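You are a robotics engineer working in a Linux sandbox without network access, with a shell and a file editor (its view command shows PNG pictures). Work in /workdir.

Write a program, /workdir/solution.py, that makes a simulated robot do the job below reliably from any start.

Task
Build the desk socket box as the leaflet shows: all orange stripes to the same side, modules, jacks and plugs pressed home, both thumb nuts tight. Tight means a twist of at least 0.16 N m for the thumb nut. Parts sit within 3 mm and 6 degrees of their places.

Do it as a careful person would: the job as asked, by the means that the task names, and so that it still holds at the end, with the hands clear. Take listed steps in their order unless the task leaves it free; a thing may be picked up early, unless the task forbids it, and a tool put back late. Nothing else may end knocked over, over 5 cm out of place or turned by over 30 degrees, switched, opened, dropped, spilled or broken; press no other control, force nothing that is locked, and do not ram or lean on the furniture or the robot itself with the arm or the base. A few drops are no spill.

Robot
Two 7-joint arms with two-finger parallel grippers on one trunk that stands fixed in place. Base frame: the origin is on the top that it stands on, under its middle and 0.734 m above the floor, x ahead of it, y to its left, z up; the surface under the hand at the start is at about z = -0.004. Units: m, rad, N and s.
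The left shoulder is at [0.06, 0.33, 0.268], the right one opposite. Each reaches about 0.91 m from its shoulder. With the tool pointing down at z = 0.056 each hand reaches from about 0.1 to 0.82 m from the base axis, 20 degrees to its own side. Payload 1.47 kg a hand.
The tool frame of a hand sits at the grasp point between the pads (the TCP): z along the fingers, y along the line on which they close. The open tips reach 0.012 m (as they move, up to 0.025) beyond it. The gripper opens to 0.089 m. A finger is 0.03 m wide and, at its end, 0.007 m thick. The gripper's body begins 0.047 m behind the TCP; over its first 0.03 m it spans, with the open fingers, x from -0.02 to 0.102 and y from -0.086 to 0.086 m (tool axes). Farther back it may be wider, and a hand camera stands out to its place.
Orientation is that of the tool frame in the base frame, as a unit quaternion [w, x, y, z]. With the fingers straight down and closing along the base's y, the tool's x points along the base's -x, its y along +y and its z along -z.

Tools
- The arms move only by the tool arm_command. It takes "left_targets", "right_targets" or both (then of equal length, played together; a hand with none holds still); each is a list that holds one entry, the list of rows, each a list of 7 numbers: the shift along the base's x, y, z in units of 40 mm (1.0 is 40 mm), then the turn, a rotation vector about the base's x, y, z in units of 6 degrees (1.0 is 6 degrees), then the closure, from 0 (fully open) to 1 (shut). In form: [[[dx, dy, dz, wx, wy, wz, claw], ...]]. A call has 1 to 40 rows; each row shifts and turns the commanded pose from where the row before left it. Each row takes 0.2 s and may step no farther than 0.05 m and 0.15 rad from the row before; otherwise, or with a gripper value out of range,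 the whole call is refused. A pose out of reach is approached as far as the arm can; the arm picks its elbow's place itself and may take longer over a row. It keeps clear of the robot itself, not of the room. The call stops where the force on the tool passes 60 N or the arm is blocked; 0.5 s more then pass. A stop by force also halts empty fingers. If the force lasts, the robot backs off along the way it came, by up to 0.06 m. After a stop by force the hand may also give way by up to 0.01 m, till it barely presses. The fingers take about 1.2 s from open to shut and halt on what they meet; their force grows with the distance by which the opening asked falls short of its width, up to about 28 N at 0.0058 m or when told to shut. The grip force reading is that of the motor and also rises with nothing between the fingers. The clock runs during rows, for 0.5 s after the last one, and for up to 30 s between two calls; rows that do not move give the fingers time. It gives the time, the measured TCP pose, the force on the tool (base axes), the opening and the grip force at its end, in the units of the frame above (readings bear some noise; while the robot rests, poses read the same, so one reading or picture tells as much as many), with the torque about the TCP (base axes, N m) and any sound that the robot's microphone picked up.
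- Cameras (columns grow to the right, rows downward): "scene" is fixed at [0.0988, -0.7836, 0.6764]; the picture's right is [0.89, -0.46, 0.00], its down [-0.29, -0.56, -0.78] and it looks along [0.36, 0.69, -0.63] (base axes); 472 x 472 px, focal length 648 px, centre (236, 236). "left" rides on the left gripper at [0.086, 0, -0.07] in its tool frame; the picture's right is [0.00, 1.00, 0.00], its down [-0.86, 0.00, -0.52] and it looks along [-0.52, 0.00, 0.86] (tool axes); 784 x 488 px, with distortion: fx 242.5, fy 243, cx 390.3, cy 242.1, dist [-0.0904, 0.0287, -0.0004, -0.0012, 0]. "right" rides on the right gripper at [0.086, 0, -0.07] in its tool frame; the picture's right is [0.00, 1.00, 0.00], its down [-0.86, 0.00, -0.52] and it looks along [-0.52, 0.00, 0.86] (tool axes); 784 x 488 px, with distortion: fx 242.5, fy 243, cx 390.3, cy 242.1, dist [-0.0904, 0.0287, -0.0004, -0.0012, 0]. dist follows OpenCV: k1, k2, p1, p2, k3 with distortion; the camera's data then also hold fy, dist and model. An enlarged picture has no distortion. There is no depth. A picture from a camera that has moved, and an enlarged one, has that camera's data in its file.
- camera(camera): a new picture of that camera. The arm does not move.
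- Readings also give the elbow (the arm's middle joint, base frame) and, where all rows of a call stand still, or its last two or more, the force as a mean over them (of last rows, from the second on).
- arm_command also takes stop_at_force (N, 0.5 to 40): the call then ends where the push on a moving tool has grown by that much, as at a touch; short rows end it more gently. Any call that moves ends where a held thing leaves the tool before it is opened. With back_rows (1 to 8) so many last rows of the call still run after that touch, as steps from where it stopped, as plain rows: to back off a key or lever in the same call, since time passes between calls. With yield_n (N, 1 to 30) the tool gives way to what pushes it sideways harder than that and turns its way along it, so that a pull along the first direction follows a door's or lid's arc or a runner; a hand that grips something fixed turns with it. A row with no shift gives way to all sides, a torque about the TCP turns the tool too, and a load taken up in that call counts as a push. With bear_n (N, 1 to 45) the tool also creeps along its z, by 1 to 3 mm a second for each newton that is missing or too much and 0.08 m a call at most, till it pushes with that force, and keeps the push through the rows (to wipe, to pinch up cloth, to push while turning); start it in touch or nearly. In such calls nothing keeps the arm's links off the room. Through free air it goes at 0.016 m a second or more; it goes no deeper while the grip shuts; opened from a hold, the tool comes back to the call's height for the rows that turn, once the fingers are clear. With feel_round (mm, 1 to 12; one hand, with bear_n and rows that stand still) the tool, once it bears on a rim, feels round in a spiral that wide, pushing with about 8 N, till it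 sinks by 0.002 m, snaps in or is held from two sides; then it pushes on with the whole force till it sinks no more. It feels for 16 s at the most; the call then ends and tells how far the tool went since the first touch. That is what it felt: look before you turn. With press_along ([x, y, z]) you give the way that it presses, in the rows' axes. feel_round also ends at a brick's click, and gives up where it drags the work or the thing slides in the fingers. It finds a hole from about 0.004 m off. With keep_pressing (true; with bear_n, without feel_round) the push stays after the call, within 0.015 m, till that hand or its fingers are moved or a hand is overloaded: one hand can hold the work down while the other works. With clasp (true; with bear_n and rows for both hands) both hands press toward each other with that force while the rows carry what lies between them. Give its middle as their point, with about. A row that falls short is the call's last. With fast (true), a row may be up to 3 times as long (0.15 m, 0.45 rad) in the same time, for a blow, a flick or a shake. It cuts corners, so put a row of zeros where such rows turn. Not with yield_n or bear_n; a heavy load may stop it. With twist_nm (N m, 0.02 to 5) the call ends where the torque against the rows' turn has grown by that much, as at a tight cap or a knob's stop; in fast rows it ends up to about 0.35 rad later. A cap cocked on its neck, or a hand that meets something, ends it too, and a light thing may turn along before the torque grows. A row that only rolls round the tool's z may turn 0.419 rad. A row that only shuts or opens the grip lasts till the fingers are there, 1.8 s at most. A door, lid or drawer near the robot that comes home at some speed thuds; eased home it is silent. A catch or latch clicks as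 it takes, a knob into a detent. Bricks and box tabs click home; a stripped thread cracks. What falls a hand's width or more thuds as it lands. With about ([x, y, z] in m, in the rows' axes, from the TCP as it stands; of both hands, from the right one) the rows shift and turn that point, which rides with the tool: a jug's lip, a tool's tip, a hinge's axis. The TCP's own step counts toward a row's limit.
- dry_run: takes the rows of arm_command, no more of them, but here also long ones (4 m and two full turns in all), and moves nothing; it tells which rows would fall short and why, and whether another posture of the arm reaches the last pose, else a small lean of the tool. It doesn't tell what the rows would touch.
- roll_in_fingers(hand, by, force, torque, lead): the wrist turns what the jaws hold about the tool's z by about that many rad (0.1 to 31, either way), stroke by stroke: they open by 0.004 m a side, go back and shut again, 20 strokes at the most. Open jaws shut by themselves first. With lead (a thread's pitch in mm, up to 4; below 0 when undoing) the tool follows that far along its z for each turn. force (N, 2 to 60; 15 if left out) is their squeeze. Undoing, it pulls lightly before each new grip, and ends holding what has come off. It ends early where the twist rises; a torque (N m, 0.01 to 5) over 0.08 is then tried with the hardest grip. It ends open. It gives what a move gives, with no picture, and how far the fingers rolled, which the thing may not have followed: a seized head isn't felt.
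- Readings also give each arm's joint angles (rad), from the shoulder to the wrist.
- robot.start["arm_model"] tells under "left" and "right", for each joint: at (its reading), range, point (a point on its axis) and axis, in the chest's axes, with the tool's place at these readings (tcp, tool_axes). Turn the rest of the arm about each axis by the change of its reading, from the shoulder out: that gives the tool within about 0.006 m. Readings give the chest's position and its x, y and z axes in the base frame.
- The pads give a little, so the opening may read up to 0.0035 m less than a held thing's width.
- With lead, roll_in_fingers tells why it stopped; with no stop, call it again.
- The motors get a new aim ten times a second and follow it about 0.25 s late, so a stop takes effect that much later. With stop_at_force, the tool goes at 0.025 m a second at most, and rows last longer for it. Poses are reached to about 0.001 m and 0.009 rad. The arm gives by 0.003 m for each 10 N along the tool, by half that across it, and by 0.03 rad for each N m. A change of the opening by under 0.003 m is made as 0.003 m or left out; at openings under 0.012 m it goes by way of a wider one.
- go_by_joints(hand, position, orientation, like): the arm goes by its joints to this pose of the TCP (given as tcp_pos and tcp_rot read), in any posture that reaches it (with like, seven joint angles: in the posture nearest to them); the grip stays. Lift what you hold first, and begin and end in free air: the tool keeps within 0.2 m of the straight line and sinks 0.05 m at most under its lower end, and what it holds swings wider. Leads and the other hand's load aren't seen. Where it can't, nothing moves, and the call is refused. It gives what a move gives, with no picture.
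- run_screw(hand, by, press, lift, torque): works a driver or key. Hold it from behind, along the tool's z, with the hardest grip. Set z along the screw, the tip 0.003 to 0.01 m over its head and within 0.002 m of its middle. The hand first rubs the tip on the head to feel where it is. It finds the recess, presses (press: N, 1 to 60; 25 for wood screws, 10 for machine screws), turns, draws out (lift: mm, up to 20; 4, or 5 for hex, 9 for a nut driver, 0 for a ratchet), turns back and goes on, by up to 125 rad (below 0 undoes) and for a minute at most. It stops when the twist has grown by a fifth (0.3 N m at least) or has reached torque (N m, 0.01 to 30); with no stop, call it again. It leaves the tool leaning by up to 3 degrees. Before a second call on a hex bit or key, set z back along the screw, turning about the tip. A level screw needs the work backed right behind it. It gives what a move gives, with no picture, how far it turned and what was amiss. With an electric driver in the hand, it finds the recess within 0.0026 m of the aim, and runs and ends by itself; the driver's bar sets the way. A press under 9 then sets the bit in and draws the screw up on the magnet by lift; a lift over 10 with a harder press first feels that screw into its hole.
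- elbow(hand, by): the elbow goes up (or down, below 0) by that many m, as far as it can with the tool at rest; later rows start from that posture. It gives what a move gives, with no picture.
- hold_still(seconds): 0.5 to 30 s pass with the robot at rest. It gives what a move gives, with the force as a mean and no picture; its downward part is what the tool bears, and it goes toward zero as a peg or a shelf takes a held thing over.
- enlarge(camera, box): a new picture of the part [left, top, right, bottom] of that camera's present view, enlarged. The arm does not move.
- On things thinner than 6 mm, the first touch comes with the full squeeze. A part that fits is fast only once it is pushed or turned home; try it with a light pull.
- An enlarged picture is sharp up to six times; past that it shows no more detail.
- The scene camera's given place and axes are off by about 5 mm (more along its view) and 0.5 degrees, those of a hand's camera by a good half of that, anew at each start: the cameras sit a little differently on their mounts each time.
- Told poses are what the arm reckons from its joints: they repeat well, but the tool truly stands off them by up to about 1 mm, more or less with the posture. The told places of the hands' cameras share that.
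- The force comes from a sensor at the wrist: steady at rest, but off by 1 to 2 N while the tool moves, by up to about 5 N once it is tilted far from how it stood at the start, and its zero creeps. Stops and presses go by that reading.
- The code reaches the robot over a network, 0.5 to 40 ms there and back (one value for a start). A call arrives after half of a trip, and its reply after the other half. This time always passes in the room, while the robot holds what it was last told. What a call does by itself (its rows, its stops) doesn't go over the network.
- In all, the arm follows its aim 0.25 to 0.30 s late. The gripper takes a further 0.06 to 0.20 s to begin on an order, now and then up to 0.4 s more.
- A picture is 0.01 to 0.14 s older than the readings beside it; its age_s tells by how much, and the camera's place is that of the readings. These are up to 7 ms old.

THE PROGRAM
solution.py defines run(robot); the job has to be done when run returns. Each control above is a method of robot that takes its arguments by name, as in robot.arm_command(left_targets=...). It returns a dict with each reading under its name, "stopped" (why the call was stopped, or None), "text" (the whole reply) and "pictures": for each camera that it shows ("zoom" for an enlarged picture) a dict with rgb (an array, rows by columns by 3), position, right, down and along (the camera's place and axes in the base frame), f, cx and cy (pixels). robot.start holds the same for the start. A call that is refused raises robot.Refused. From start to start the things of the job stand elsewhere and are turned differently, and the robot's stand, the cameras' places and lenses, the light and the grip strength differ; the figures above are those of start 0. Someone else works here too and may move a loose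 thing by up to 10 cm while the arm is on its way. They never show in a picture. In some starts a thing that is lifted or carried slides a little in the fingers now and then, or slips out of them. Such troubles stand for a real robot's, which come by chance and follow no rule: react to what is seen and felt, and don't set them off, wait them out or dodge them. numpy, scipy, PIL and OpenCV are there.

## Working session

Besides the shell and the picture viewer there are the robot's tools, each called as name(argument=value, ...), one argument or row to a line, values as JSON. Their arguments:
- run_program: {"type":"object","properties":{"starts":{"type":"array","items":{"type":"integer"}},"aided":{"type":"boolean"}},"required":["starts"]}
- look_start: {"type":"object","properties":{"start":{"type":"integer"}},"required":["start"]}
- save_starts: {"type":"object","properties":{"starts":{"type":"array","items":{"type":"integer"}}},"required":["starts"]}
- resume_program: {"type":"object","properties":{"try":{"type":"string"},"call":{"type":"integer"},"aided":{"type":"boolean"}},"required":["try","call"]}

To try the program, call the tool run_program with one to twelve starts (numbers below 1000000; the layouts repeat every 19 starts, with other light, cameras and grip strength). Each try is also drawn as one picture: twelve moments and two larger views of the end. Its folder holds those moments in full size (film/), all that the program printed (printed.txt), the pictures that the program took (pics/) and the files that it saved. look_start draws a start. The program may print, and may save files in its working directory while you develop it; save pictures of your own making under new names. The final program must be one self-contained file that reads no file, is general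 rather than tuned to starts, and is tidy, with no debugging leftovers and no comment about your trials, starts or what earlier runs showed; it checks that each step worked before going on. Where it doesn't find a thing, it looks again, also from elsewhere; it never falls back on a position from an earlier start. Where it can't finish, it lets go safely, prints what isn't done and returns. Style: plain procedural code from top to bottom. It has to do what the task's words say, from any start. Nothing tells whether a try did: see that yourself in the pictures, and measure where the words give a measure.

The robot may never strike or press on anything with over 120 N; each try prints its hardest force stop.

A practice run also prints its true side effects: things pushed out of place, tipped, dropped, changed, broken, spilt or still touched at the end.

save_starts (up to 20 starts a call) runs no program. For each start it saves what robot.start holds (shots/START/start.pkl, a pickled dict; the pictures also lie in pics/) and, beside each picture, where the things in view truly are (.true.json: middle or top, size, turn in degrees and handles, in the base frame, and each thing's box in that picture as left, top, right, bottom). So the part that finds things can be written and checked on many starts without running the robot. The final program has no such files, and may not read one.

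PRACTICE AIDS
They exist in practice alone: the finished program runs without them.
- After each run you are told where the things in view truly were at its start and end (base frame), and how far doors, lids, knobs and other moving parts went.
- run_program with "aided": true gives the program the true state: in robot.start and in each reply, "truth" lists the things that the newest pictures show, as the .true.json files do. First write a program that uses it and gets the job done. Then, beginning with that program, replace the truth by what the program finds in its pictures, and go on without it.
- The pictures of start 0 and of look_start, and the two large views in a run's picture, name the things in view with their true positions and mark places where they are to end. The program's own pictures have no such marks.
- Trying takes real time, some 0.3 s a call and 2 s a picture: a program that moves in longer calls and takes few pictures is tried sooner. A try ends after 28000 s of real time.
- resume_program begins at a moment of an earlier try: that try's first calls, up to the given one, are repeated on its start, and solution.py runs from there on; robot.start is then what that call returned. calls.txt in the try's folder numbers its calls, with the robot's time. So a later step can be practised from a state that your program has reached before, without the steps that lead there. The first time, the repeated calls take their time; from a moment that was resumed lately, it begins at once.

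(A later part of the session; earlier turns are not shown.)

```bash
cd /workdir && cat src/90_job.py src/70_plan.py
```

```text
# ---------------------------------------------------------------- the job

PATIENCE = 10  # how many setbacks one part may have


def get_bearings(cell):
    """Sees to it that the cameras are calibrated and that the housing's pose is sure; then looks for all the rest."""
    for arm in cell.arms:
        if arm.camera is arm.told_camera:
            park(cell, arm)
            calibrate(cell, arm)
    if cell.leaflet.pose is None:
        find_leaflet(cell)
    if cell.housing.rating < 1:
        search(cell, [cell.housing], 12)
        if cell.housing.pose is None:
            raise Setback("can't find the housing")
        measure_housing(cell)
        search(cell, cell.things, 10)
        log("FOUND", [(t.name, round(float(t.rating), 2)) for t in cell.things])  # dev
        save_state(cell, "survey")  # dev


def free_hands(cell):
    """Draws the hands up out of whatever they were at, and puts down what they hold."""
    for arm in cell.arms:
        if arm.tool[2, 3] < cell.desk + 0.14:
            if not arm.held and arm.width > arm.opening + 2 * MM:
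                set_opening(cell, arm, min(arm.width + 8 * MM, WIDEST))
            if "out of reach" in rise(cell, arm, 0.06)["text"]:
                nudge(cell, arm, 0.08 * unit((0.45, 0.2 * arm.side, 0.3) - arm.tool[:3, 3]), 0.01, stop_at_force=10)
    for arm in cell.arms:
        if arm.held:
            put_down(cell, arm, spot_for_load(cell, arm))


def fetch(cell, part, seat):
    """Gets a part into a hand that can seat it, taking it anew where that is needed; gives the arm and the seat, suitably turned."""
    seats = alike(part, seat)
    for _ in range(6):
        try:
            move = plan_move(cell, part, cell.housing.pose @ seats)
        except Setback:
            make_room(cell, part, cell.housing.pose @ seats)
            raise
        pick(cell, part, move)
        if move.seat is not None:
            return move.arm, seats[move.seat]
        put_down(cell, move.arm, move.goal)
    raise Setback("can't get a good hold on the %s" % part.name)


def place(cell, part, seat):
    """Brings a part from the desk into its seat, far enough to stay there."""
    arm, part.seat = fetch(cell, part, seat)
    for trust in (0.15, 0, 0):
        line_up(cell, arm, part.seat, trust)
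        cell.heard = ""
        if (start_nut if part.name == "thumb nut" else insert)(cell, arm, part.seat):
            part.seated = True
            return let_go(cell, arm, 6 * MM)
        rise(cell, arm, part.kind.entry + 0.014 - height_over(cell, arm, part.seat))
    raise Setback("the %s didn't go in" % part.name)


def fit(cell, part, seat):
    """Does all that is still needed to get a part home in its seat."""
    free_hands(cell)
    get_bearings(cell)
    while cramped(cell, cell.housing.pose[None])[0] > 0.012 * (part.setbacks < 3) and cell.housing.setbacks < PATIENCE:
        cell.housing.setbacks += 1
        slide_housing(cell)
        get_bearings(cell)
    log("=====", part.name)  # dev
    clear_seat(cell, part, seat)
    search(cell, [part], 6)
    if part.pose is None:
        raise Setback("can't find the %s" % part.name)
    if not part.seated:
        place(cell, part, seat)
        save_state(cell, "placed " + part.name)  # dev
    if part.name == "thumb nut":
        tighten(cell, part)
    elif part.name == "end cap":
        part.home = True
    else:
        press(cell, part)
    move_housing(cell, cell.housing.pose)


def part_for(cell, name, seat):
    """The part that sits in a seat already, or else the nearest loose one of that name."""
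    def distance(part):
        if part.seated:
            return -1 if np.allclose(part.seat[:3, 3], seat[:3, 3]) else np.inf
        if part.pose is None or cell.housing.pose is None:
            return 9 + part.setbacks
        return np.linalg.norm(part.pose[:3, 3] - (cell.housing.pose @ seat)[:3, 3]) + 0.3 * part.setbacks
    return min((part for part in cell.parts if part.name == name), key=distance)


def do_step(cell, step):
    """Fits the parts of one of the leaflet's steps; one that gives trouble waits for the others. Tells whether all are home."""
    while True:
        todo = [(part_for(cell, name, seat), seat) for name, seat in step]
        part, seat = min(todo, key=lambda job: (job[0].home, not job[0].seated, job[0].setbacks // 3))
        if part.home or part.setbacks >= PATIENCE:
            return part.home
        try:
            fit(cell, part, seat)
            for arm in cell.arms:
                arm.failed.clear()
            save_state(cell, "done " + part.name)  # dev
        except Exception as setback:
            log("SETBACK", setback, "" if isinstance(setback, Setback) else traceback.format_exc())  # dev
            print("At the %s: %s" % (part.name, setback))
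            part.setbacks += 1
            if part.seat is not None:
                cell.housing.rating = min(cell.housing.rating, SURE)
            save_state(cell, "setback " + part.name)  # dev


def withdraw(cell):
    """Lets go of everything and takes the hands clear of the work."""
    for _ in range(5):
        try:
            free_hands(cell)
            for arm in cell.arms:
                park(cell, arm)
            return
        except Exception as setback:
            print("While withdrawing:", setback)


def run(robot):
    cell = new_cell(robot)
    for step in STEPS:
        if not do_step(cell, step):
            break
    dev_end(cell)  # dev
    withdraw(cell)
    undone = [part.name for part in cell.parts if not part.home]
    print("Not done: " + ", ".join(undone) if undone else "The socket box is built.")
# ---------------------------------------------------------------- choosing grasps

SPARE = 0.012  # how much wider than a part the fingers come down on it
RELAY = 2.0  # the cost of putting a part down to take it anew


def grasps_across(part, closing, box):
    """Poses of the tool that close along an axis on a box of a part, each with its width, its flaws and its direction."""
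    width, face = np.abs(closing) @ (box[1] - box[0]), box * (1 - np.abs(closing))
    cover, area = grid(*face, np.ptp(face, axis=0).max() / 16) - face.mean(0), np.prod(box[1] - box[0]) / width
    first, sideways = X if closing[2] else -Z, np.linspace(-10, 10, 9 if part.name == "thumb nut" else 5) * MM
    for angle in np.arange(0, 360, 5) * DEG:
        axes = turn(closing * angle) @ np.column_stack([np.cross(closing, first), closing, first])
        points = cover @ axes
        shifts, depths = (v.ravel() for v in np.meshgrid(sideways, points[:, 2].min() + np.r_[4:13:1.5, 14:30:3] * MM))
        held = (np.abs(points[:, 0] - shifts[:, None]) < 0.014) & (np.abs(points[:, 2] - depths[:, None] + 0.019) < 0.018)
        share = held / np.maximum(held.sum(1, keepdims=True), 1)
        middles = share @ points
        leverage = np.sqrt(np.maximum(share @ (points ** 2).sum(1) - (middles ** 2).sum(1), 1e-12))
        aside = np.linalg.norm((middles @ axes.T + face.mean(0) - part.shape["middle"])[:, :2], axis=1)
        flaws = (3 * MM / leverage) ** 2 + 20e-6 / (held.mean(1) * area + 1e-9) + (aside / 0.012) ** 2 + (shifts / 0.025) ** 2 + (depths / 0.06) ** 2
        places = np.column_stack([shifts, 0 * shifts, depths - tip_of(width)]) @ axes.T + face.mean(0) + np.abs(closing) * box.mean(0)
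        yield [(pose(axes, place), width, flaw) for place, flaw in zip(places, flaws) if flaw < 3 + 2 * (part.name == "thumb nut")]


def grasps_of(part):
    """Many poses of the tool on a part; those of a group differ only by a shift."""
    if part.kind.grasps is None:
        box = part.shape["boxes"][part.kind.grip]
        ways_to_close = [(X, box), (Y, box)]
        if part.name == "thumb nut":
            ways_to_close = [(Y, np.array([(-3.2, -12.1, 6), (3.2, 12.1, 14)]) * MM)]
        elif not part.kind.lies[2]:  # what lies on its side can be taken end to end as well
            half = np.r_[(7.3 * MM, 8.1 * MM) if part.name in JACKS else (4 * MM, 3 * MM), part.shape["hi"][2] / 2]
            ways_to_close.append((Z, box_at(Z * half, half)))
        groups = [group for closing, box in ways_to_close for sign in (-1, 1) for group in grasps_across(part, sign * closing, box)]
        found = [(*grasp, i) for i, group in enumerate(groups) for grasp in group]
        part.kind.grasps = Record(**dict(zip(("poses", "widths", "flaws", "groups"), map(np.array, zip(*found)))))
    return part.kind.grasps


def some_of(grasps, chosen):
    return Record(**{key: values[chosen] for key, values in vars(grasps).items()})


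def alike(part, t):
    """The poses in which a part looks the same as in t."""
    return np.array([t @ pose(turn(Z * 2 * np.pi * i / part.kind.turns)) for i in range(part.kind.turns)])


def heights(tools, widths):
    """How high the lowest point of the shut hand is at each pose."""
    lowest = np.zeros(len(tools))
    for width in np.unique(widths):
        middles, radii = hand_balls(width)
        same = widths == width
        lowest[same] = (tools[same, 2, :3] @ middles.T - radii - 2 * MM * (radii > 0.01)).min(1) + tools[same, 2, 3]
    return lowest - 2.2 * MM * np.abs(2 * tools[:, 2, 0] * tools[:, 2, 2])


def hold_costs(cell, part, poses, grasps, spare=SPARE, ease=8 * MM):
    """What it costs each arm to hold a part at each of some poses by each grasp; without end where it can't."""
    costs = np.full((len(poses), 2, len(grasps.poses)), np.inf)
    upward = np.einsum("ni,gij->ngj", poses[:, 2, :3], grasps.poses[:, :3, :3])
    n, g = np.nonzero((upward[..., 2] < -0.05) & (np.abs(upward[..., 1]) < 0.6))
    height = heights(poses[n] @ grasps.poses[g], grasps.widths[g]) - cell.desk
    n, g, height = (v[height > 1.2 * MM] for v in (n, g, height))
    tools, gap = poses[n] @ grasps.poses[g], np.zeros(len(n))
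    boxes = obstacles(cell, part)
    tall = [box for box in boxes if apply(box[0], box[1][1])[2] > 0.09]
    for width in np.unique(grasps.widths[g]):
        same = grasps.widths[g] == width
        checks = ((0, width, boxes), (0, width + spare, boxes), (0.04, width + spare, tall), (0.085, width + spare, tall))
        gap[same] = np.min([hand_gaps(shifted(tools[same], Z * rise), opening, some, ease) for rise, opening, some in checks], 0)
    n, g, height, tools, gap = (v[gap > 0] for v in (n, g, height, tools, gap))
    if len(n):
        _, first, group = np.unique(n * 10 ** 6 + grasps.groups[g], return_index=True, return_inverse=True)
        awkward = np.arccos(np.clip(-tools[:, 2, 2], -1, 1)) ** 2 + 3 * ramp(height, 2.5 * MM, 1.2 * MM) + 8 * ramp(np.abs(tools[:, 2, 1]), 0.2, 0.6)
        for side, arm in enumerate(cell.arms):
            q, slack = joints_for(arm, tools[first])
            lifted, slack_lifted = joints_for(arm, shifted(tools[first], Z * 0.085), q)
            other = parked_solids(other_of(cell, arm))
            apart = np.min([arm_gaps(arm, q, boxes + other + [desk_top(cell, 0)]), arm_gaps(arm, lifted, tall + other),
                            *[hand_gaps(shifted(tools[first], Z * rise), WIDEST, other, 0.05) for rise in (0, 0.1)]], 0)
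            room = np.minimum(gap * 8 * MM / ease, apart[group] - 5 * MM)
            costs[n, side, g] = strain(np.minimum(slack, slack_lifted)[group], room) + awkward + (1 - apart[group] / 0.05) + misgiving(arm, tools)
    return costs


def free_spots(cell, part, count, favour):
    """Poses by chance in which a part could rest in the open, well within the desk, mostly on its favoured faces."""
    places = grid((0.13, -0.47, 0), (0.52, 0.37, 0), 0.015) + Z * (cell.desk + 0.01)
    size = np.linalg.norm(part.shape["hi"] - part.shape["lo"]) / 2
    room = room_at(places, obstacles(cell, part) + cell.reserved, size + 0.06) - size
    chance = np.clip(room - 0.012, 1e-6, None) ** 3
    rests = part.shape["rests"]
    likely = favour * np.array([1 + 6 * (abs(t[2, 2]) > 0.99) + 6 * (abs(t[2, :3] @ part.kind.lies) > 0.9) for t in rests])
    picks = zip(cell.dice.choice(places, count, p=chance / chance.sum()), cell.dice.choice(len(rests), count, p=likely / likely.sum()))
    spots = []
    for place, i in picks:
        t = pose(turn(Z * cell.dice.uniform(0, 2 * np.pi))) @ rests[i]
        spots.append(shifted(t, (place - apply(t, part.shape["middle"])) * (1, 1, 0) + Z * cell.desk))
    return np.array(spots)


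def from_above(tools):
    """Whether the fingers point downward and close about level."""
    return (tools[..., 2, 2] < -0.05) & (np.abs(tools[..., 2, 1]) < 0.3)


def seat_costs(cell, part, seats, grasps):
    """The costs of bringing a part to each of the seats; an upright hand, or else one with its camera on top, sees them best."""
    camera_side = grasps.poses[:, 2, 0]
    slant = np.where(camera_side > 0, 2.5, 12) * camera_side ** 2 + 1.5 * np.abs(camera_side)
    costs = hold_costs(cell, part, shifted(seats, Z * part.kind.proud), grasps, 6 * MM, 3 * MM)
    if part.name == "thumb nut":  # an upright hand turns it on through the next two of its like poses
        slant = np.where(np.abs(camera_side) < 1e-4, 0, np.inf)
        costs = np.max([np.roll(costs, i, 0) for i in range(3)], 0)
    return costs + slant + grasps.flaws


def plan_relays(cell, part, grasps, here, there):
    """Spots to put a part down on the way, a choice of its grasps, and what it costs to go on by each spot and grasp.
    A part that lies on its face can only be laid on its side from a little over the desk."""
    lift = 0.02 * (part.pose[2, 2] < -0.9)
    resting = [t @ grasps.poses for t in part.shape["rests"]]
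    clearance = np.array([np.where(from_above(tools), heights(tools, grasps.widths), -1) for tools in resting]) - 2 * MM
    ends = np.array([np.isfinite(costs).any((0, 1)) for costs in (here, there)])
    order = np.argsort(grasps.flaws + np.minimum(here.min((0, 1)), 9) + np.minimum(there.min((0, 1)), 9))
    marks = np.column_stack([grasps.groups, *(clearance > 0), *(clearance > -lift), *ends])
    few = order[np.unique(marks[order], axis=0, return_index=True)[1]]
    grasps, there = some_of(grasps, few), there[..., few]
    spots = free_spots(cell, part, 150, 8 ** ((clearance > -lift) @ ends.T).sum(1))
    taking = laying = hold_costs(cell, part, spots, grasps)
    if lift:
        laying = np.minimum(taking, hold_costs(cell, part, shifted(spots, Z * lift), grasps) + RELAY)
    onward = there
    for _ in range(3):
        from_spots = (taking + grasps.flaws + onward.min(0)).min((1, 2))
        onward = np.vstack([there, laying + RELAY + from_spots[:, None, None]])
    return spots, few, onward


def plan_move(cell, part, seats):
    """The next move of a part on its best way to one of the seats, at once or by a spot on the desk; without seats, its best grasp."""
    grasps, starts = grasps_of(part), alike(part, part.pose)
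    here = hold_costs(cell, part, starts, grasps) + grasps.flaws
    goals, onward = (seats, seat_costs(cell, part, seats, grasps)) if len(seats) else (starts, here)
    direct, there = (here.min(0) + onward.min(0)).min(), onward.min()  # dev
    if len(seats) and (here.min(0) + onward.min(0)).min() > RELAY + onward.min() + 1.0:
        spots, few, onward = plan_relays(cell, part, grasps, here, onward)
        goals, grasps, here = np.vstack([seats, spots]), some_of(grasps, few), here[..., few]
    total = here.min(0) + onward.min(0)
    side, g = np.unravel_index(np.argmin(total), total.shape)
    log("plan", part.name, total[side, g], "direct", direct, "here", here.min(), "there", there)  # dev
    if np.isinf(total[side, g]):
        raise Setback("found no way to carry the %s" % part.name)
    goal = np.argmin(onward[:, side, g])
    return Record(arm=cell.arms[side], start=starts[np.argmin(here[:, side, g])], grasp=grasps.poses[g], width=grasps.widths[g],
                  goal=goals[goal], seat=goal if goal < len(seats) else None)


def spot_for_load(cell, arm):
    """Where the held part is best put down as it sits in the fingers; if need be, it is let go a little over the desk."""
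    grasp = Record(poses=inverse(arm.in_hand)[None], widths=np.array([arm.width]), groups=np.zeros(1, int))
    spots = free_spots(cell, arm.held, 600, 0.01 + from_above(arm.held.shape["rests"] @ grasp.poses))
    costs = np.min([hold_costs(cell, arm.held, shifted(spots, Z * lift), grasp)[:, cell.arms.index(arm), 0] + 600 * lift
                    for lift in (0, 5 * MM, 15 * MM)], 0)
    if np.isinf(costs.min()):
        raise Setback("found no place to put the %s down" % arm.held.name)
    return spots[np.argmin(costs + 2 * np.linalg.norm(spots[:, :3, 3] - arm.tool[:3, 3], axis=1))]
```

```bash
cd /workdir && cat src/55_look.py src/85_nuts.py; grep -n "def known_edges" -A45 solution.py
```

```text
# ---------------------------------------------------------------- the hand cameras

def enlarged(cell, arm, box):
    picture = cell.robot.enlarge(camera=arm.hand, box=[int(round(v)) for v in box])["pictures"]["zoom"]
    tool = camera_pose(picture) @ inverse(arm.told_camera)
    view = make_view(picture, tool @ arm.camera)
    view.update(arm=arm, tool=tool, width=arm.width)
    keep(cell, arm, picture, view)  # dev
    return view


def view_of(cell, arm, points):
    """An enlarged picture that shows these points, as far as the camera sees them."""
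    lens = arm.lens
    seen = apply(inverse(arm.tool @ arm.camera), points)
    seen[:, 2] = np.maximum(seen[:, 2], 0.5 * np.linalg.norm(seen[:, :2], axis=1))
    matrix = np.array([[lens["f"], 0, lens["cx"]], [0, lens["fy"], lens["cy"]], [0, 0, 1]], float)
    pixels = cv2.projectPoints(seen, np.zeros(3), np.zeros(3), matrix, np.array(lens["dist"], float))[0][:, 0]
    size = np.array(lens["rgb"].shape[1::-1])
    lo, hi = np.clip([pixels.min(0), pixels.max(0)], 0, size)
    half = size / 2 * np.clip(((hi - lo) / size).max(), 1 / 6, 0.75)
    middle = np.clip((lo + hi) / 2, half, size - half)
    return enlarged(cell, arm, [*(middle - half), *(middle + half)])


def finger_shape(opening):
    """The edges of the finger tips that a hand's own camera sees."""
    tip, dark, edges = tip_of(opening) / MM, contrast("black", "desk"), []
    for s in (-1, 1):
        y = s * opening / 2 / MM
        edges += [edge((-11, y - 0.1 * s, tip - 1.2), (11, y - 0.1 * s, tip - 1.2), -s * Y, Z, dark, 0, True),
                  edge((-14.1, y - 0.1 * s, tip - 4), (-14.1, y - 0.1 * s, tip - 34), -s * Y, -X, dark, 0, True),
                  edge((16, y + 7 * s, tip - 5), (16, y + 7 * s, tip - 18), X, s * Y, dark, 0, True),
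                  edge((15.1, y + 2.6 * s, tip - 1), (15.1, y + 6.2 * s, tip - 1), X, Z, dark, 0, True, 3)]
    return dict(edges=edge_table(edges), boxes=np.zeros((0, 2, 3)), spacing=2 * MM)


def calibrate(cell, arm):
    """Finds how the camera truly sits on the hand, from pictures of the fingers."""
    views, shapes = [], []
    for opening in (0.027, 0.058, 0.085):
        set_opening(cell, arm, opening)
        shapes.append(finger_shape(arm.width))
        tips = box_at((0, 0, tip_of(arm.width) - 0.017), (0.022, arm.width / 2 + 0.013, 0.023))
        views.append(view_of(cell, arm, apply(arm.tool, corners(*tips))))
        views[-1]["camera"] = arm.told_camera
    t, origin = np.eye(4), np.zeros(3)
    for span in ((5, 5, 5, 0, 0, 0), (2, 2, 2, 10, 10, 10)):
        t, _ = search_pose(views[1], shapes[1], t, origin, np.array(span) * MM, 2 * MM, 4000)
    t, share = polish_pose(views, shapes, t, origin, np.array([4, 4, 4, 8, 8, 8]) * MM, np.eye(4), 2 * MM, np.array([1, 0.7, 0.5, 0.3, 0.2]) * MM)
    log("calibrated", arm.hand, t[:3, 3] / MM, turn_between(np.eye(4), t) / DEG, share)  # dev
    if share < 0.7:
        travel(cell, arm, cell.dice.choice(parking_spots(arm)))
        raise Setback("can't make out the %s fingers" % arm.hand)
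    arm.camera = inverse(t) @ arm.told_camera


def new_cell(robot):
    start = robot.start
    cell = Record(robot=robot, arms=[new_arm(start, hand) for hand in ("left", "right")], desk=-0.004, heard="", reserved=[],
                  dice=np.random.default_rng(0), housing=new_thing("housing", 0.3 * MM),
                  leaflet=new_thing("leaflet", 9 * MM), stand=new_thing("stand", 2 * MM))
    cell.parts = [new_thing(name, 2.5 * MM) for step in STEPS for name, _ in step]
    cell.things = [cell.housing, cell.leaflet, cell.stand, *cell.parts]
    note(cell, start)
    for arm in cell.arms:
        arm.lens = start["pictures"][arm.hand]
        arm.camera = arm.told_camera = inverse(arm.tool) @ camera_pose(arm.lens)
    return cell


def strain(slack, gap):
    """What it costs to come near a joint's limit or an obstacle; without end beyond them."""
    cost = 3 * np.clip(1 - slack / 0.45, 0, None) ** 2 + 3 * np.clip(1 - gap / (8 * MM), 0, None) ** 2
    return np.where((slack > 0.06) & (gap > 0), cost, np.inf)


def misgiving(arm, tools):
    """What it costs to try poses like those at which the arm has failed."""
    apart = [np.linalg.norm(tools[:, :2, 3] - t[:2, 3], axis=1) / 0.06 + np.linalg.norm(tools[:, :3, :3] - t[:3, :3], axis=(1, 2)) / 0.4
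             for t in arm.failed]
    return sum(4 * np.exp(-distance ** 2) for distance in apart)


def effort(arm, q):
    return 0.15 * np.abs(q - arm.q).max(-1)


def vantages(cell, middle, distance, arms):
    """Arms and tool poses for a look at a point from above, the best first."""
    yaws, slants = np.arange(0, 360, 20) * DEG, np.array([(0, 13), (0, 30), (-25, 25), (-40, 30)]) * DEG
    axes = np.array([turn(Z * yaw) @ DOWN @ turn(Y * lean) for yaw in yaws for lean, _ in slants])
    lean, off = np.tile(slants, (len(yaws), 1)).T
    eyes = middle - distance * (np.cos(off)[:, None] * axes[:, :, 2] - np.sin(off)[:, None] * axes[:, :, 0])
    found = []
    for arm in arms:
        boxes = obstacles(cell) + parked_solids(other_of(cell, arm))
        tools = np.array([pose(r, eye - r @ arm.camera[:3, 3]) for r, eye in zip(axes, eyes)])
        q, slack = joints_for(arm, tools)
        gap = np.minimum(hand_gaps(tools, arm.width, boxes, 0.05), arm_gaps(arm, q, boxes)) - 0.03
        cost = strain(slack, gap) + effort(arm, q) + misgiving(arm, tools) + off - lean
        found += [(c, arm, tool) for c, tool in zip(cost, tools) if np.isfinite(c)]
    return [(arm, tool) for _, arm, tool in sorted(found, key=lambda f: f[0])]


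def park(cell, arm):
    """Takes an arm out of the other's way."""
    spots = parking_spots(arm)
    if np.linalg.norm(arm.tool[:3, 3] - spots[0, :3, 3]) > 0.02:
        q, slack = joints_for(arm, spots)
        travel(cell, arm, spots[np.argmin(strain(slack, 1) + effort(arm, q))])


def reach(cell, arm, target, opening=None):
    park(cell, other_of(cell, arm))
    travel(cell, arm, target, opening)


def go_and_look(cell, middle, distance):
    """Takes a camera over a point, by chance in one of the better ways, and gives its arm."""
    choices = vantages(cell, middle, distance, [arm for arm in cell.arms if not arm.held])[:6]
    for i in np.argsort(np.arange(len(choices)) + 6 * cell.dice.random(len(choices)))[:3]:
        try:
            reach(cell, *choices[i])
            return choices[i][0]
        except Setback as setback:
            log(setback)  # dev
            continue
    raise Setback("found no place to look from")
# ---------------------------------------------------------------- the thumb nuts

NUT_GRIP = 4.5 * MM  # how far down a nut the finger tips take it
NUT_WIDTH, NUT_OPENING = 0.024, 0.031
SNUG, TIGHT, AMPLE = 0.13, 0.2, 0.26  # N m; a nut counts as tight with a reserve over the 0.16 asked for
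LEAD = 1 * MM / (2 * np.pi)  # for each radian
START_TURN = 60 * DEG


def turning_pose(cell, seat, yaw, shift, height):
    """The tool on a nut at this height over its seat, shifted along the fingers' width."""
    level_of_tool = seat[:3, 3] + Z * (max(height, 0.5 * MM) + SHAPES["thumb nut"]["hi"][2] - NUT_GRIP + tip_of(NUT_WIDTH))
    return cell.housing.pose @ pose(turn(Z * yaw) @ DOWN, level_of_tool) @ pose(place=X * shift)


def longest_stroke(cell, nut, seat):
    """The arm, the shift and the yaws of the longest clockwise stroke in which the hand keeps off everything."""
    yaws, found = -np.arange(0, 360, 5) * DEG, []
    for shift in (0, -9 * MM, 9 * MM):
        tools = np.array([turning_pose(cell, seat, yaw, shift, 0) for yaw in yaws])
        grasps = Record(poses=tools, widths=np.full(len(yaws), NUT_WIDTH), groups=np.arange(len(yaws)))
        for arm, costs in zip(cell.arms, hold_costs(cell, nut, pose()[None], grasps, NUT_OPENING - NUT_WIDTH, 1 * MM)[0]):
            for first, yaw in enumerate(yaws):
                free = np.roll(costs, -first)[:49]
                steps = (np.logical_and.accumulate(free < 3).sum() - 1) // 6 * 6
                found += [(steps - free[:steps + 1].mean() - 200 * abs(shift), arm, shift, yaw + yaws[:steps + 1])] * bool(steps > 0)
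    if not found:
        raise Setback("there is no room to turn the nut")
    return max(found, key=lambda stroke: stroke[0])[1:]


def nut_height(cell, arm, nut, seat):
    """Sees how high the nut stands on its stud."""
    view = look_at_seat(cell, arm, seat, nut)
    home = cell.housing.pose @ seat
    guesses = [home @ pose(turn(Z * yaw * DEG), Z * height * MM) for yaw in (0, 10, 20) for height in (1, 5)]
    t, share = max((fit_pose(view, nut.shape, guess, (1 * MM, 1 * MM, 3 * MM, 0, 0, 6 * DEG), (0.2 * MM, 0.2 * MM, 0.01, 0, 0, 0.3)) for guess in guesses), key=lambda fit: fit[1])
    log("nut seen", share, (inverse(home) @ t)[:3, 3] / MM, turn_between(home, t)[2] / DEG % 30)  # dev
    if share < 0.45:
        lose(nut)
        raise Setback("the nut isn't on its stud")
    nut.pose = t
    return t[2, 3] - home[2, 3]


def start_nut(cell, arm, seat):
    """Sets the held nut on its stud and turns it under a light push; tells whether it then stands a pull."""
    unloaded = arm.force
    glide(cell, arm, *[over_seat(cell, arm, seat, height) for height in (10 * MM, 2 * MM)], stride=1.3 * MM, stop_at_force=5)
    log("nut touch", (inverse(cell.housing.pose @ seat) @ arm.tool @ arm.in_hand)[:3, 3] / MM, arm.force - unloaded)  # dev
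    if not 4.3 * MM < height_over(cell, arm, seat) < 10 * MM:
        view_of(cell, arm, around(arm.held.shape, arm.tool @ arm.in_hand, 20 * MM))  # dev
        return False
    axis = (arm.tool @ arm.in_hand)[:3, 3]
    glide(cell, arm, *[nudged(arm.tool, np.r_[0, 0, -3 * MM, 0, 0, -angle], axis) for angle in np.linspace(0, START_TURN, 8)], stride=1.6 * MM)
    nudge(cell, arm, Z * 6 * MM, 1.6 * MM)
    pull = unloaded[2] - arm.force[2]
    log("nut pull", pull, (inverse(cell.housing.pose @ seat) @ arm.tool @ arm.in_hand)[:3, 3] / MM)  # dev
    nudge(cell, arm, -Z * 3 * MM, 1.6 * MM)
    return pull > 2


def grip_nut(cell, arm):
    set_opening(cell, arm, 0)
    if abs(arm.width - NUT_WIDTH) > 3 * MM:
        raise Setback("the fingers missed the nut")


def wrench(cell, arm, nut, sweep, bear):
    """Turns a snug nut on in small steps and never back, bearing down on it so that the housing stays put.
    Gives the angle turned and the greatest twist that the nut stood up to."""
    force, moment, housing, axis, greatest = arm.force, arm.moment, cell.housing.pose, nut.pose[:3, 3], 0.0
    grip_nut(cell, arm)
    poses = [nudged(arm.tool, np.r_[0, 0, 0, 0, 0, -angle], axis) for angle in np.arange(0, sweep + DEG, 3 * DEG)]
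    nudge(cell, arm, -Z * bear, 2 * MM)
    for before, after in zip(poses, poses[1:]):
        command(cell, arm, rows_through(before, [after], arm.opening, 0.045))
        twist = (arm.moment - moment + np.cross(arm.tool[:3, 3] - axis, arm.force - force))[2]
        log("wrench", turn_between(poses[0], arm.tool)[2] / DEG, twist, arm.force - force, arm.width / MM, (arm.tool[:3, 3] - after[:3, 3]) / MM)  # dev
        if SNUG - 0.03 < twist < greatest + 0.02:
            look_at_seat(cell, arm, nut.seat, nut)
        greatest = max(greatest, twist)
        if greatest > AMPLE or abs(turn_between(housing, cell.housing.pose)[2]) > 2 * DEG:
            break
    nudge(cell, arm, Z * bear, 2 * MM)
    return -turn_between(poses[0], arm.tool)[2], greatest


def tighten(cell, nut):
    """Screws a started nut down stroke by stroke till it is snug, and then wrenches it tight."""
    seat = nut.seat
    arm, shift, yaws = longest_stroke(cell, nut, seat)
    log("strokes", arm.hand, shift, yaws[[0, -1]] / DEG)  # dev
    reach(cell, arm, turning_pose(cell, seat, yaws[0], shift, 0.02), NUT_OPENING)
    height, snug, unseen, bear = 0.0, False, np.inf, 4 * MM
    for _ in range(int(12 * 2 * np.pi / np.ptp(yaws))):
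        if unseen > 6 or snug:
            height, unseen = nut_height(cell, arm, nut, seat), 0.0
        angles = np.arange(0, np.ptp(yaws) + DEG, 7.5 * DEG)
        poses = [turning_pose(cell, seat, yaws[0] - angle, shift, height - LEAD * angle) for angle in angles]
        if off_by(arm.tool, poses[0]) > 1.5 * MM:
            glide(cell, arm, poses[0], stride=4 * MM, stop_at_force=6)
        if snug and height < 1.2 * MM:
            done, twist = wrench(cell, arm, nut, min(np.ptp(yaws), 45 * DEG), bear)
            nut.home, snug = twist > TIGHT, twist > SNUG
            bear += 4 * MM * snug
        else:
            grip_nut(cell, arm)
            snug = bool(glide(cell, arm, *poses[1:], twist_nm=SNUG if height < 1.6 * MM else AMPLE)["stopped"])
            done = angles[np.argmin([off_by(arm.tool, t) for t in poses])]
            log("stroke", done / DEG, snug, height / MM, arm.force, arm.moment[2], arm.width / MM, DEV["reply"][arm.hand + "_grip_force"])  # dev
        height, unseen = height - LEAD * done, unseen + done
        set_opening(cell, arm, NUT_OPENING)
        if nut.home or bear > 13 * MM:
            break
        back = [turning_pose(cell, seat, yaws[0] - angle, shift, height) for angle in np.linspace(done, 0, int(done / 0.39) + 2)[1:]]
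        command(cell, arm, rows_through(arm.tool, back, arm.opening, 0.045, 0.44), fast=True)
    log("tightened", nut.home, height / MM)  # dev
    rise(cell, arm, 0.03)
    if not nut.home:
        raise Setback("the nut isn't tight")
    look_at_seat(cell, arm, seat, nut)


1583:def known_edges(cell, view, part):
1584-    """Points on the edges of the other things in a view, and how clearly the picture shows each."""
1585-    points, shown = [], []
1586-    for thing in [cell.housing] + [other for other in loose_parts(cell) if other is not part]:
1587-        shape = assembly(cell) if thing is cell.housing else thing.shape
1588-        screen_off(cell, view, thing, part)
1589-        t = fit_pose(view, shape, thing.pose, (3 * MM, 3 * MM, 1 * MM, 0, 0, 1 * DEG))[0]
1590-        samples = edge_samples(view, shape, t, t[:3, 3], 2.5 * MM)
1591-        if len(samples["points"]):
1592-            offset, strength = edge_offsets(view, samples, 0.5 * MM, 2.5 * MM)
1593-            points += list(samples["points"])
1594-            shown += list(ramp(strength, 0.08, 0.3) * (np.abs(offset) < np.maximum(1.2, 0.4 * MM * samples["scale"])))
1595-    screen_off(cell, view, part)
1596-    return np.reshape(points, (-1, 3)), np.array(shown)
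1597-
1598-
1599-def best_perched(cell, view, part, places, reach):
1600-    """The best rating and pose of a part that lies on or against something near one of some places; it has to hide what is behind it."""
1601-    shape, taken, best = part.shape, solids(cell, part), (0.0, None)
1602-    points, shown = known_edges(cell, view, part)
1603-    for place in places:
1604-        for guess in any_poses(view, shape, place, reach):
1605-            rating, t = rated_fit(view, shape, guess, (4 * MM, 4 * MM, 8 * MM, 10 * DEG, 10 * DEG, 10 * DEG))
1606-            if rating > best[0] and bottom_of(shape, t) > cell.desk - 6 * MM and sunk(shape, t, taken) < 0.5 and load_gaps(t[None], shape, np.eye(4), taken)[0] < 8 * MM:
1607-                behind = hidden(points, view["camera"][:3, 3], t, shape["boxes"], -1 * MM)
1608-                through = shown[behind].sum() / (behind.sum() + 4)
1609-                best = max(best, (rating * ramp(through, 0.8, 0.35), t), key=lambda fit: fit[0])
1610-    return best
1611-
1612-
1613-def find_perched(cell, view, part):
1614-    """Looks whether a missing part lies on the housing, or leans on anything near where it was last seen."""
1615-    places = apply(cell.housing.pose, np.array([(x, 0, 0.06) for x in (-0.15, -0.05, 0.05, 0.15)]))
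1616-    if part.last_seen is not None:
1617-        places = np.vstack([places, (*part.last_seen[:2], cell.desk + 0.018)])
1618-    in_view = (np.abs(project(view, places) / view["size"] - 0.5) < 0.55).all(1)
1619-    if in_view.any():
1620-        rating, t = best_perched(cell, view, part, places[in_view], 0.065)
1621-        log("  perched", part.name, rating, *([] if t is None else [apply(inverse(cell.housing.pose) @ t, part.shape["middle"]) / MM, t[2, :3]]))  # dev
1622-        if rating > SURE + 0.1:
1623-            part.pose, part.rating = t, rating
1624-
1625-
1626-# ---------------------------------------------------------------- choosing grasps
1627-
1628-SPARE = 0.012  # how much wider than a part the fingers come down on it
```

```bash
cd /workdir && cat src/30_fit.py; cat dev/f3.py; cat dev/e_drop.py; sed -n 95,130p src/25_parts.py
```

```text
# ---------------------------------------------------------------- fitting a shape to a picture

def camera_pose(picture):
    return pose(nearest_turn(np.transpose([picture["right"], picture["down"], picture["along"]])), picture["position"])


def make_view(picture, camera):
    """An enlarged picture, balanced so that the grey desk top is neutral, with its camera."""
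    rgb = np.asarray(picture["rgb"], np.float32)
    few = rgb[::6, ::6].reshape(-1, 3)
    tint = np.log((few + 4) / (few.mean(1, keepdims=True) + 4))
    plain = (np.abs(tint).max(1) < 0.2) & (few.mean(1) > 35) & (few.max(1) < 250)
    if plain.mean() > 0.1:
        rgb = rgb * np.exp(-np.median(tint[plain], 0)).astype(np.float32)
    levels = [cv2.GaussianBlur(rgb, (0, 0), 0.7)]
    for _ in range(3):
        levels.append(cv2.pyrDown(levels[-1]))
    return dict(levels=levels, camera=camera, f=float(picture["f"]), size=np.array(rgb.shape[1::-1]),
                centre=np.array([picture["cx"], picture["cy"]]) - 0.5, screens=[], frames=np.zeros((0, 2, 2)))


def project(view, points):
    c = apply(inverse(view["camera"]), points)
    return c[..., :2] / np.maximum(c[..., 2:], 0.01) * view["f"] + view["centre"]


def onto_level(view, pixels, z):
    """Where the rays of these pixels meet the level plane at height z."""
    rays = np.concatenate([(pixels - view["centre"]) / view["f"], np.ones_like(pixels[..., :1])], -1)
    rays = rays @ view["camera"][:3, :3].T
    eye = view["camera"][:3, 3]
    return eye + rays * (z - eye[2]) / np.minimum(rays[..., 2:], -0.05)


def colours_at(view, pixels, level=0):
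    at = (pixels / 2 ** level).astype(np.float32).reshape(len(pixels), -1, 2)
    found = cv2.remap(view["levels"][level], at, None, cv2.INTER_LINEAR, borderMode=cv2.BORDER_REPLICATE)
    return found.reshape(pixels.shape[:-1] + (3,))


def hidden(points, eye, t, boxes, grow):
    """Which points are hidden from the eye by the boxes of a shape at pose t."""
    back = inverse(t)
    start, towards = apply(back, points), apply(back, eye) - apply(back, points)
    length = np.linalg.norm(towards, axis=1, keepdims=True)
    rate = length / np.where(np.abs(towards) < 1e-9, 1e-9, towards)
    a = (boxes[None, :, 0] - grow - start[:, None]) * rate[:, None]
    b = (boxes[None, :, 1] + grow - start[:, None]) * rate[:, None]
    enter, leave = np.minimum(a, b).max(2), np.maximum(a, b).min(2)
    return ((leave > np.maximum(enter, 2.5 * MM if grow < 0 else 0)) & (enter < length)).any(1)


def set_screens(view, screens):
    """Tells the view which boxes, each with its pose, may hide things, and notes where they are in the picture."""
    ends = np.array([apply(t, corners(box[0] - 3 * MM, box[1] + 3 * MM)) for t, box in screens])
    ahead = apply(inverse(view["camera"]), ends)[..., 2] > 0.01
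    pixels = project(view, ends)
    view.update(screens=screens, frames=np.stack([pixels.min(1), pixels.max(1)], 1))
    view["frames"][~ahead.all(1)] = (0, 0), view["size"]
    view["frames"][~ahead.any(1)] = -np.inf


def unscreened(view, points, grow=0.5 * MM):
    """Which points lie in the picture with nothing known before them."""
    pixels, frames = project(view, points), view["frames"]
    good = ((pixels > 3) & (pixels < view["size"] - 4)).all(1)
    for i in np.nonzero(((frames[:, 0] < pixels.max(0)) & (frames[:, 1] > pixels.min(0))).all(1))[0]:
        near = good & ((pixels > frames[i, 0]) & (pixels < frames[i, 1])).all(1)
        if near.any():
            good[near] = ~hidden(points[near], view["camera"][:3, 3], view["screens"][i][0], view["screens"][i][1][None], grow)
    return good


def visible_points(view, shape, t, points):
    return unscreened(view, points) & ~hidden(points, view["camera"][:3, 3], t, shape["boxes"], -0.4 * MM)


def edge_samples(view, shape, t, about, spacing):
    """Points on the visible edges, with their outward normals and their rates of motion along these."""
    e, eye, r = shape["edges"], view["camera"][:3, 3], t[:3, :3]
    count = np.maximum(1, np.round(np.linalg.norm(e["b"] - e["a"], axis=1) / spacing)).astype(int)
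    k = np.repeat(np.arange(len(count)), count)
    s = (np.arange(len(k)) - np.repeat(np.cumsum(count) - count, count) + 0.5) / count[k]
    points = apply(t, e["a"][k] + (e["b"] - e["a"])[k] * s[:, None])
    along, n1, n2 = unit(e["b"] - e["a"])[k] @ r.T, e["n1"][k] @ r.T, e["n2"][k] @ r.T
    ray = unit(eye - points)
    f1, f2, printed = (n1 * ray).sum(1), (n2 * ray).sum(1), e["printed"][k]
    crease = (np.minimum(f1, f2) > 0) & ~printed
    side = unit(np.cross(ray, along))
    side *= np.where((side * np.where(printed[:, None], n2, n1 + n2)).sum(1) < 0, -1, 1)[:, None]
    good = np.where(printed, f1 > 0.15, np.where(crease, (np.minimum(f1, f2) > 0.2) & ~e["round"][k], np.maximum(f1, f2) > 0))
    good &= (np.abs((ray * along).sum(1)) < 0.97) & visible_points(view, shape, t, points)
    points = points + e["bevel"][k, None] * (np.where(crease[:, None], unit(n1 + n2), side) - n1 - n2)
    points, along, side, crease, k, s = (v[good] for v in (points, along, side, crease, k, s))
    pixels = project(view, points)
    tangent = unit(project(view, points + 1e-4 * along) - pixels)
    normal = tangent[:, ::-1] * [-1, 1]
    rate = ((project(view, points + 1e-4 * side) - pixels) * normal).sum(1, keepdims=True) / 1e-4
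    pull = side * np.abs(rate)
    return dict(pixels=pixels, tangent=tangent, normal=normal * np.sign(rate), scale=np.abs(rate[:, 0]),
                rates=np.hstack([pull, np.cross(points - about, pull)]), points=points, edge=k, at=s,
                contrast=e["contrast"][k] * ~crease[:, None], weight=e["weight"][k] * np.where(crease, 0.5, 1))


def edge_strength(view, samples, reach, step, spacing):
    """How much the picture looks like each edge, at steps along its normal; from 0 to 1."""
    level = int(np.clip(np.floor(np.log2(max(step, 1)) + 0.3), 0, 3))
    offsets = np.arange(-reach - 1, reach + 2) * step
    width = np.minimum(samples["scale"] * spacing * 0.3, 6 * step)[:, None, None]
    line = samples["pixels"][:, None] + offsets[None, :, None] * samples["normal"][:, None]
    rgb = sum(colours_at(view, line + j * width * samples["tangent"][:, None], level) for j in (-1, 0, 1)) / 3
    light = cv2.blur(rgb.mean(2), (7, 1))[:, 1:-1, None] + 15
    slope = (rgb[:, :-2] - rgb[:, 2:]) / light
    signed, size = np.maximum((slope * samples["contrast"][:, None]).sum(2), 0), 0.7 * np.linalg.norm(slope, axis=2)
    strength = np.where(samples["contrast"].any(1)[:, None], np.sqrt(signed * np.maximum(signed, np.minimum(size, 4 * signed))), size)
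    return strength / (strength + 0.15)


def search_pose(view, shape, t, about, span, spacing, tries):
    """The best of many poses within span (three shifts, three turns) of t, and its score."""
    samples = edge_samples(view, shape, t, about, spacing)
    if len(samples["pixels"]) < 6:
        return t, 0.0
    steps = SPREAD[:tries] * span
    moves = steps @ samples["rates"].T
    step = max(1.0, np.percentile(np.abs(moves[:50]), 80) / 5)
    reach = int(np.abs(moves).max() / step) + 2
    strength = edge_strength(view, samples, reach, step, spacing).astype(np.float32)
    strength = cv2.GaussianBlur(strength, (5, 1), 0.8) - 0.5 * cv2.blur(strength, (13, 1))
    found = strength[np.arange(len(strength)), np.rint(moves / step).astype(int) + reach]
    scores = found @ samples["weight"] / samples["weight"].sum() - 0.01 * (SPREAD[:tries] ** 2).mean(1)
    best = int(np.argmax(scores))
    return nudged(t, steps[best], about), float(scores[best])


def edge_offsets(view, samples, gate, spacing):
    """How far, in pixels, the nearest fitting edge of the picture lies from each sample, and its strength."""
    gate = max(2.0, gate * np.median(samples["scale"]))
    reach = int(gate) + 2
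    strength = edge_strength(view, samples, reach, 1.0, spacing)
    offsets = np.arange(1 - reach, reach)
    before, middle, after = strength[:, :-2], strength[:, 1:-1], strength[:, 2:]
    peaks = middle * ((middle >= before) & (middle > after)) * np.exp(-(offsets / gate) ** 2)
    i, j = np.arange(len(peaks)), peaks.argmax(1)
    a, b, c = (v[i, j] / (1.001 - v[i, j]) for v in (before, middle, after))
    return offsets[j] + np.clip(0.5 * (a - c) / np.minimum(a - 2 * b + c, -1e-6), -0.5, 0.5), middle[i, j] * (peaks[i, j] > 0)


def polish_pose(views, shapes, t, about, sigma, prior, spacing, gates):
    """Least squares on the edges in all views, held to the prior pose by sigma; also the share of edges met."""
    share = 0.0
    for gate in gates:
        rates, offsets, weights, total = [], [], [], 0.0
        for view, shape in zip(views, shapes):
            samples = edge_samples(view, shape, t, apply(t, about), spacing)
            if len(samples["pixels"]) < 4:
                continue
            offset, strength = edge_offsets(view, samples, gate, spacing)
            noise = np.maximum(0.4 * gate * samples["scale"], 0.8)
            rates.append(samples["rates"] / noise[:, None])
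            offsets.append(offset / noise)
            weights.append(samples["weight"] * np.clip((strength - 0.08) / 0.3, 0, 1))
            total += samples["weight"].sum()
        if not rates:
            return t, 0.0
        rates, offsets, weights = np.vstack(rates), np.concatenate(offsets), np.concatenate(weights)
        away = np.concatenate([apply(t, about) - apply(prior, about), turn_between(prior, t)])
        step = np.zeros(6)
        for _ in range(4):
            w = weights / (1 + (offsets - rates @ step) ** 2) ** 1.5
            step = np.linalg.solve(rates.T * w @ rates + np.diag(sigma ** -2.0), rates.T * w @ offsets - away / sigma ** 2)
        share = float(weights @ (np.abs(offsets - rates @ step) < 1.6) / total)
        t = nudged(t, step, apply(t, about))
    return t, share


def fit_pose(view, shape, guess, span, sigma=None):
    """The pose of a shape within about span of the guess, and the share of its edges that were found."""
    span = np.asarray(span, float)
    sigma = np.maximum(span if sigma is None else np.asarray(sigma, float), 1e-5)
    t, about, spacing = guess, shape["middle"], shape["spacing"]
    pixel = np.linalg.norm(apply(t, about) - view["camera"][:3, 3]) / view["f"]
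    while True:
        t, _ = search_pose(view, shape, t, apply(t, about), span, 1.5 * spacing, 2500)
        if span[:3].max() < max(1.6 * MM, 4 * pixel):
            break
        span = span * 0.4
    return polish_pose([view], [shape], t, about, sigma, guess, spacing, (0.7 * MM, 0.5 * MM, 0.35 * MM))


SPREAD = np.vstack([np.zeros(6), 2 * qmc.Halton(6, seed=0).random(4000) - 1])
"""multi-view search on the pictures after each deliberate drop"""
exec(open('/workdir/dev/data.py').read())
import re
ims=[]
for st in sys.argv[2:]:
    run='/workdir/runs/044_start'+st; M=metas(run); L=open(run+'/log.txt').read().split('\n')
    for i,l in enumerate(L):
        if 'SETBACK DROPPED' not in l: continue
        name=l.split('DROPPED ')[1].strip(); c=state_at('044_start'+st,float(l[:6])+1)
        pics=[]
        for x in L[i+1:]:
            if 'gripped' in x or 'SETBACK' in x or 'press touch' in x: break
            if ' picture ' in x: pics.append(int(x.split()[2]))
        c.housing.pose=dict(M[pics[min(2,len(pics)-1)]-1]['things'])['housing']
        part=[p for p in c.parts if p.name==name and p.pose is None][0]
        places=apply(c.housing.pose,np.array([(x,0,0.06) for x in (-0.15,-0.05,0.05,0.15)]))
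        V=[attach(c,get_view(run,n,M)) for n in pics[:4]]
        V=[v for v in V if (np.abs(project(v,places)/v['size']-0.5)<0.5).all(1).sum()>=3][:3]
        for v in V: judge_paints(c,v)
        t0=time.time(); r,t=best_perched(c,V,part,places)
        base=max(np.linalg.norm(a['camera'][:3,3]-b['camera'][:3,3]) for a in V for b in V)
        print(st,l[:6],name,len(V),'base %.2f cpu %.0f rating %.2f'%(base,time.time()-t0,r),*([] if t is None else [(apply(inverse(c.housing.pose)@t,part.shape['middle'])/MM).round(),t[2,:3].round(2)]),flush=True)
        if r>0.35:
            v=V[0]; im=draw(v,part.shape,t,r=2); p=project(v,apply(t,part.shape['middle'])); k=int(0.04*v['f']/0.3)
            im=cv2.resize(cv2.getRectSubPix(im,(2*k,2*k),tuple(map(float,p))),(220,220),interpolation=cv2.INTER_CUBIC); cv2.putText(im,'%s %s %.2f'%(st,l[:4],r),(2,14),0,0.5,(255,0,255),2); ims.append(im)
sheet(ims,7,out='/workdir/v/%s.png'%sys.argv[1])
real_new_cell = new_cell
def new_cell(robot):
    if isinstance(robot, Record): return real_new_cell(robot)
    other = resumed(robot)
    if other:
        for p in other.parts:
            if p.seated and not DEV.get("has_home"): p.home = p.name != "red jack"
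        if not DEV.get("has_home") and other.parts[12].pose is not None and other.parts[12].pose[2, 3] > 0.03:
            p = other.parts[12]; p.seated = p.home = True; p.seat = STEPS[3][0][1]
        for p in other.parts:
            if p.seated: p.seat[:3, 3] = min([s[:3, 3] for st in STEPS for _, s in st], key=lambda v: np.linalg.norm(v - p.seat[:3, 3]))
        return other
    return real_new_cell(Counted(robot))


def dev_end(cell):
    try:
        free_hands(cell)
        arm = go_and_look(cell, apply(cell.housing.pose, Z * 0.05), 0.3)
        view_of(cell, arm, apply(cell.housing.pose, corners((-0.19, -0.04, 0), (0.0, 0.04, 0.1))))
        view_of(cell, arm, apply(cell.housing.pose, corners((0.0, -0.04, 0), (0.19, 0.04, 0.08))))
    except Exception: log(traceback.format_exc())


real_run = run
def run(robot):
    try: real_run(robot)
    except Exception: log(traceback.format_exc()); print("CRASH")
    log("END cpu %.0f" % time.process_time())
real_line_up = line_up
DROP = dict(dice=None, done=set())
def line_up(cell, arm, seat, trust):
    part = arm.held
    if DROP["dice"] is None: DROP["dice"] = np.random.default_rng(int(abs(cell.desk) * 1e7))
    d = DROP["dice"]
    if id(part) not in DROP["done"]:
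        DROP["done"].add(id(part))
        if d.random() < 0.45:
            target = over_seat(cell, arm, seat, part.kind.entry + 0.014)
            reach(cell, arm, target)
            glide(cell, arm, nudged(target, np.r_[d.uniform(-7, 7, 2) * MM, d.uniform(0, 25) * MM, d.uniform(-6, 6, 3) * DEG], target[:3, 3]))
            arm.held, part.last_seen = None, arm.tool[:3, 3] * (1, 1, 0)
            set_opening(cell, arm, min(arm.width + 8 * MM, WIDEST)); rise(cell, arm, 0.03); set_opening(cell, arm, 0)
            raise Setback("DROPPED %s" % part.name)
    return real_line_up(cell, arm, seat, trust)
import builtins
def print(*a, **k):
    if k or not str(a[0]).startswith("At the"): builtins.print(*a, **k)
MODULES = {"switch module": "white", "white socket module": "white", "red socket module": "red",
           "charging module": "black", "data module": "black", "phone module": "blue"}
JACKS = ("yellow jack", "green jack", "purple jack", "red jack")
KINDS = {
    **{name: kind((paint, "orange", "black"), Z, 1, 1, 24, 6, 15) for name, paint in MODULES.items()},
    **{name: kind(name.split()[:1], X, 1, 2, 15, 6, 10) for name in JACKS},
    "end cap": kind(("black",), Z, 0, 1, 49, -1, 1.5),
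    "thumb nut": kind(("yellow",), Z, 0, 12, 9, 5.5, 7.7),
    "charger": kind(("white",), Y, 0, 2, 19, 8, 13),
    "adaptor": kind(("black",), Y, 0, 2, 19, 8, 13),
    "stick light": kind(("green",), Y, 0, 2, 10, 0, 7),
}


def in_bay(bay, x, y, z):
    """A place on a seated module, in the housing's frame."""
    return pose(place=np.array([(bay - 2.5) * PITCH + x, y, DECK - 24 + z]) * MM)


def on_stud(end, z):
    return pose(turn(Z * np.pi * (end < 0)).round(), np.array([end * STUD, 0, z]) * MM)


# the leaflet's steps: what goes where, in the frame of the housing, whose stripe is at -y like those of the modules
STEPS = [
    [(name, in_bay(bay, 0, 0, 0)) for bay, name in enumerate(MODULES)],
    [(name, in_bay(4 + i // 2, 21 * (i % 2) - 10.5, 2, 17)) for i, name in enumerate(JACKS)],
    [("end cap", on_stud(end, FLOOR)) for end in (-1, 1)],
    [("thumb nut", on_stud(end, FLOOR + 40)) for end in (-1, 1)],
    [("charger", in_bay(1, 0, 2, 13)), ("adaptor", in_bay(2, 0, 2, 13)), ("stick light", in_bay(3, 0, 8, 22))],
]


def new_thing(name, margin):
    return Record(name=name, shape=SHAPES[name], kind=KINDS.get(name), pose=None, rating=0.0, margin=margin, seated=False, home=False, seat=None,
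                  last_seen=None, setbacks=0)
```

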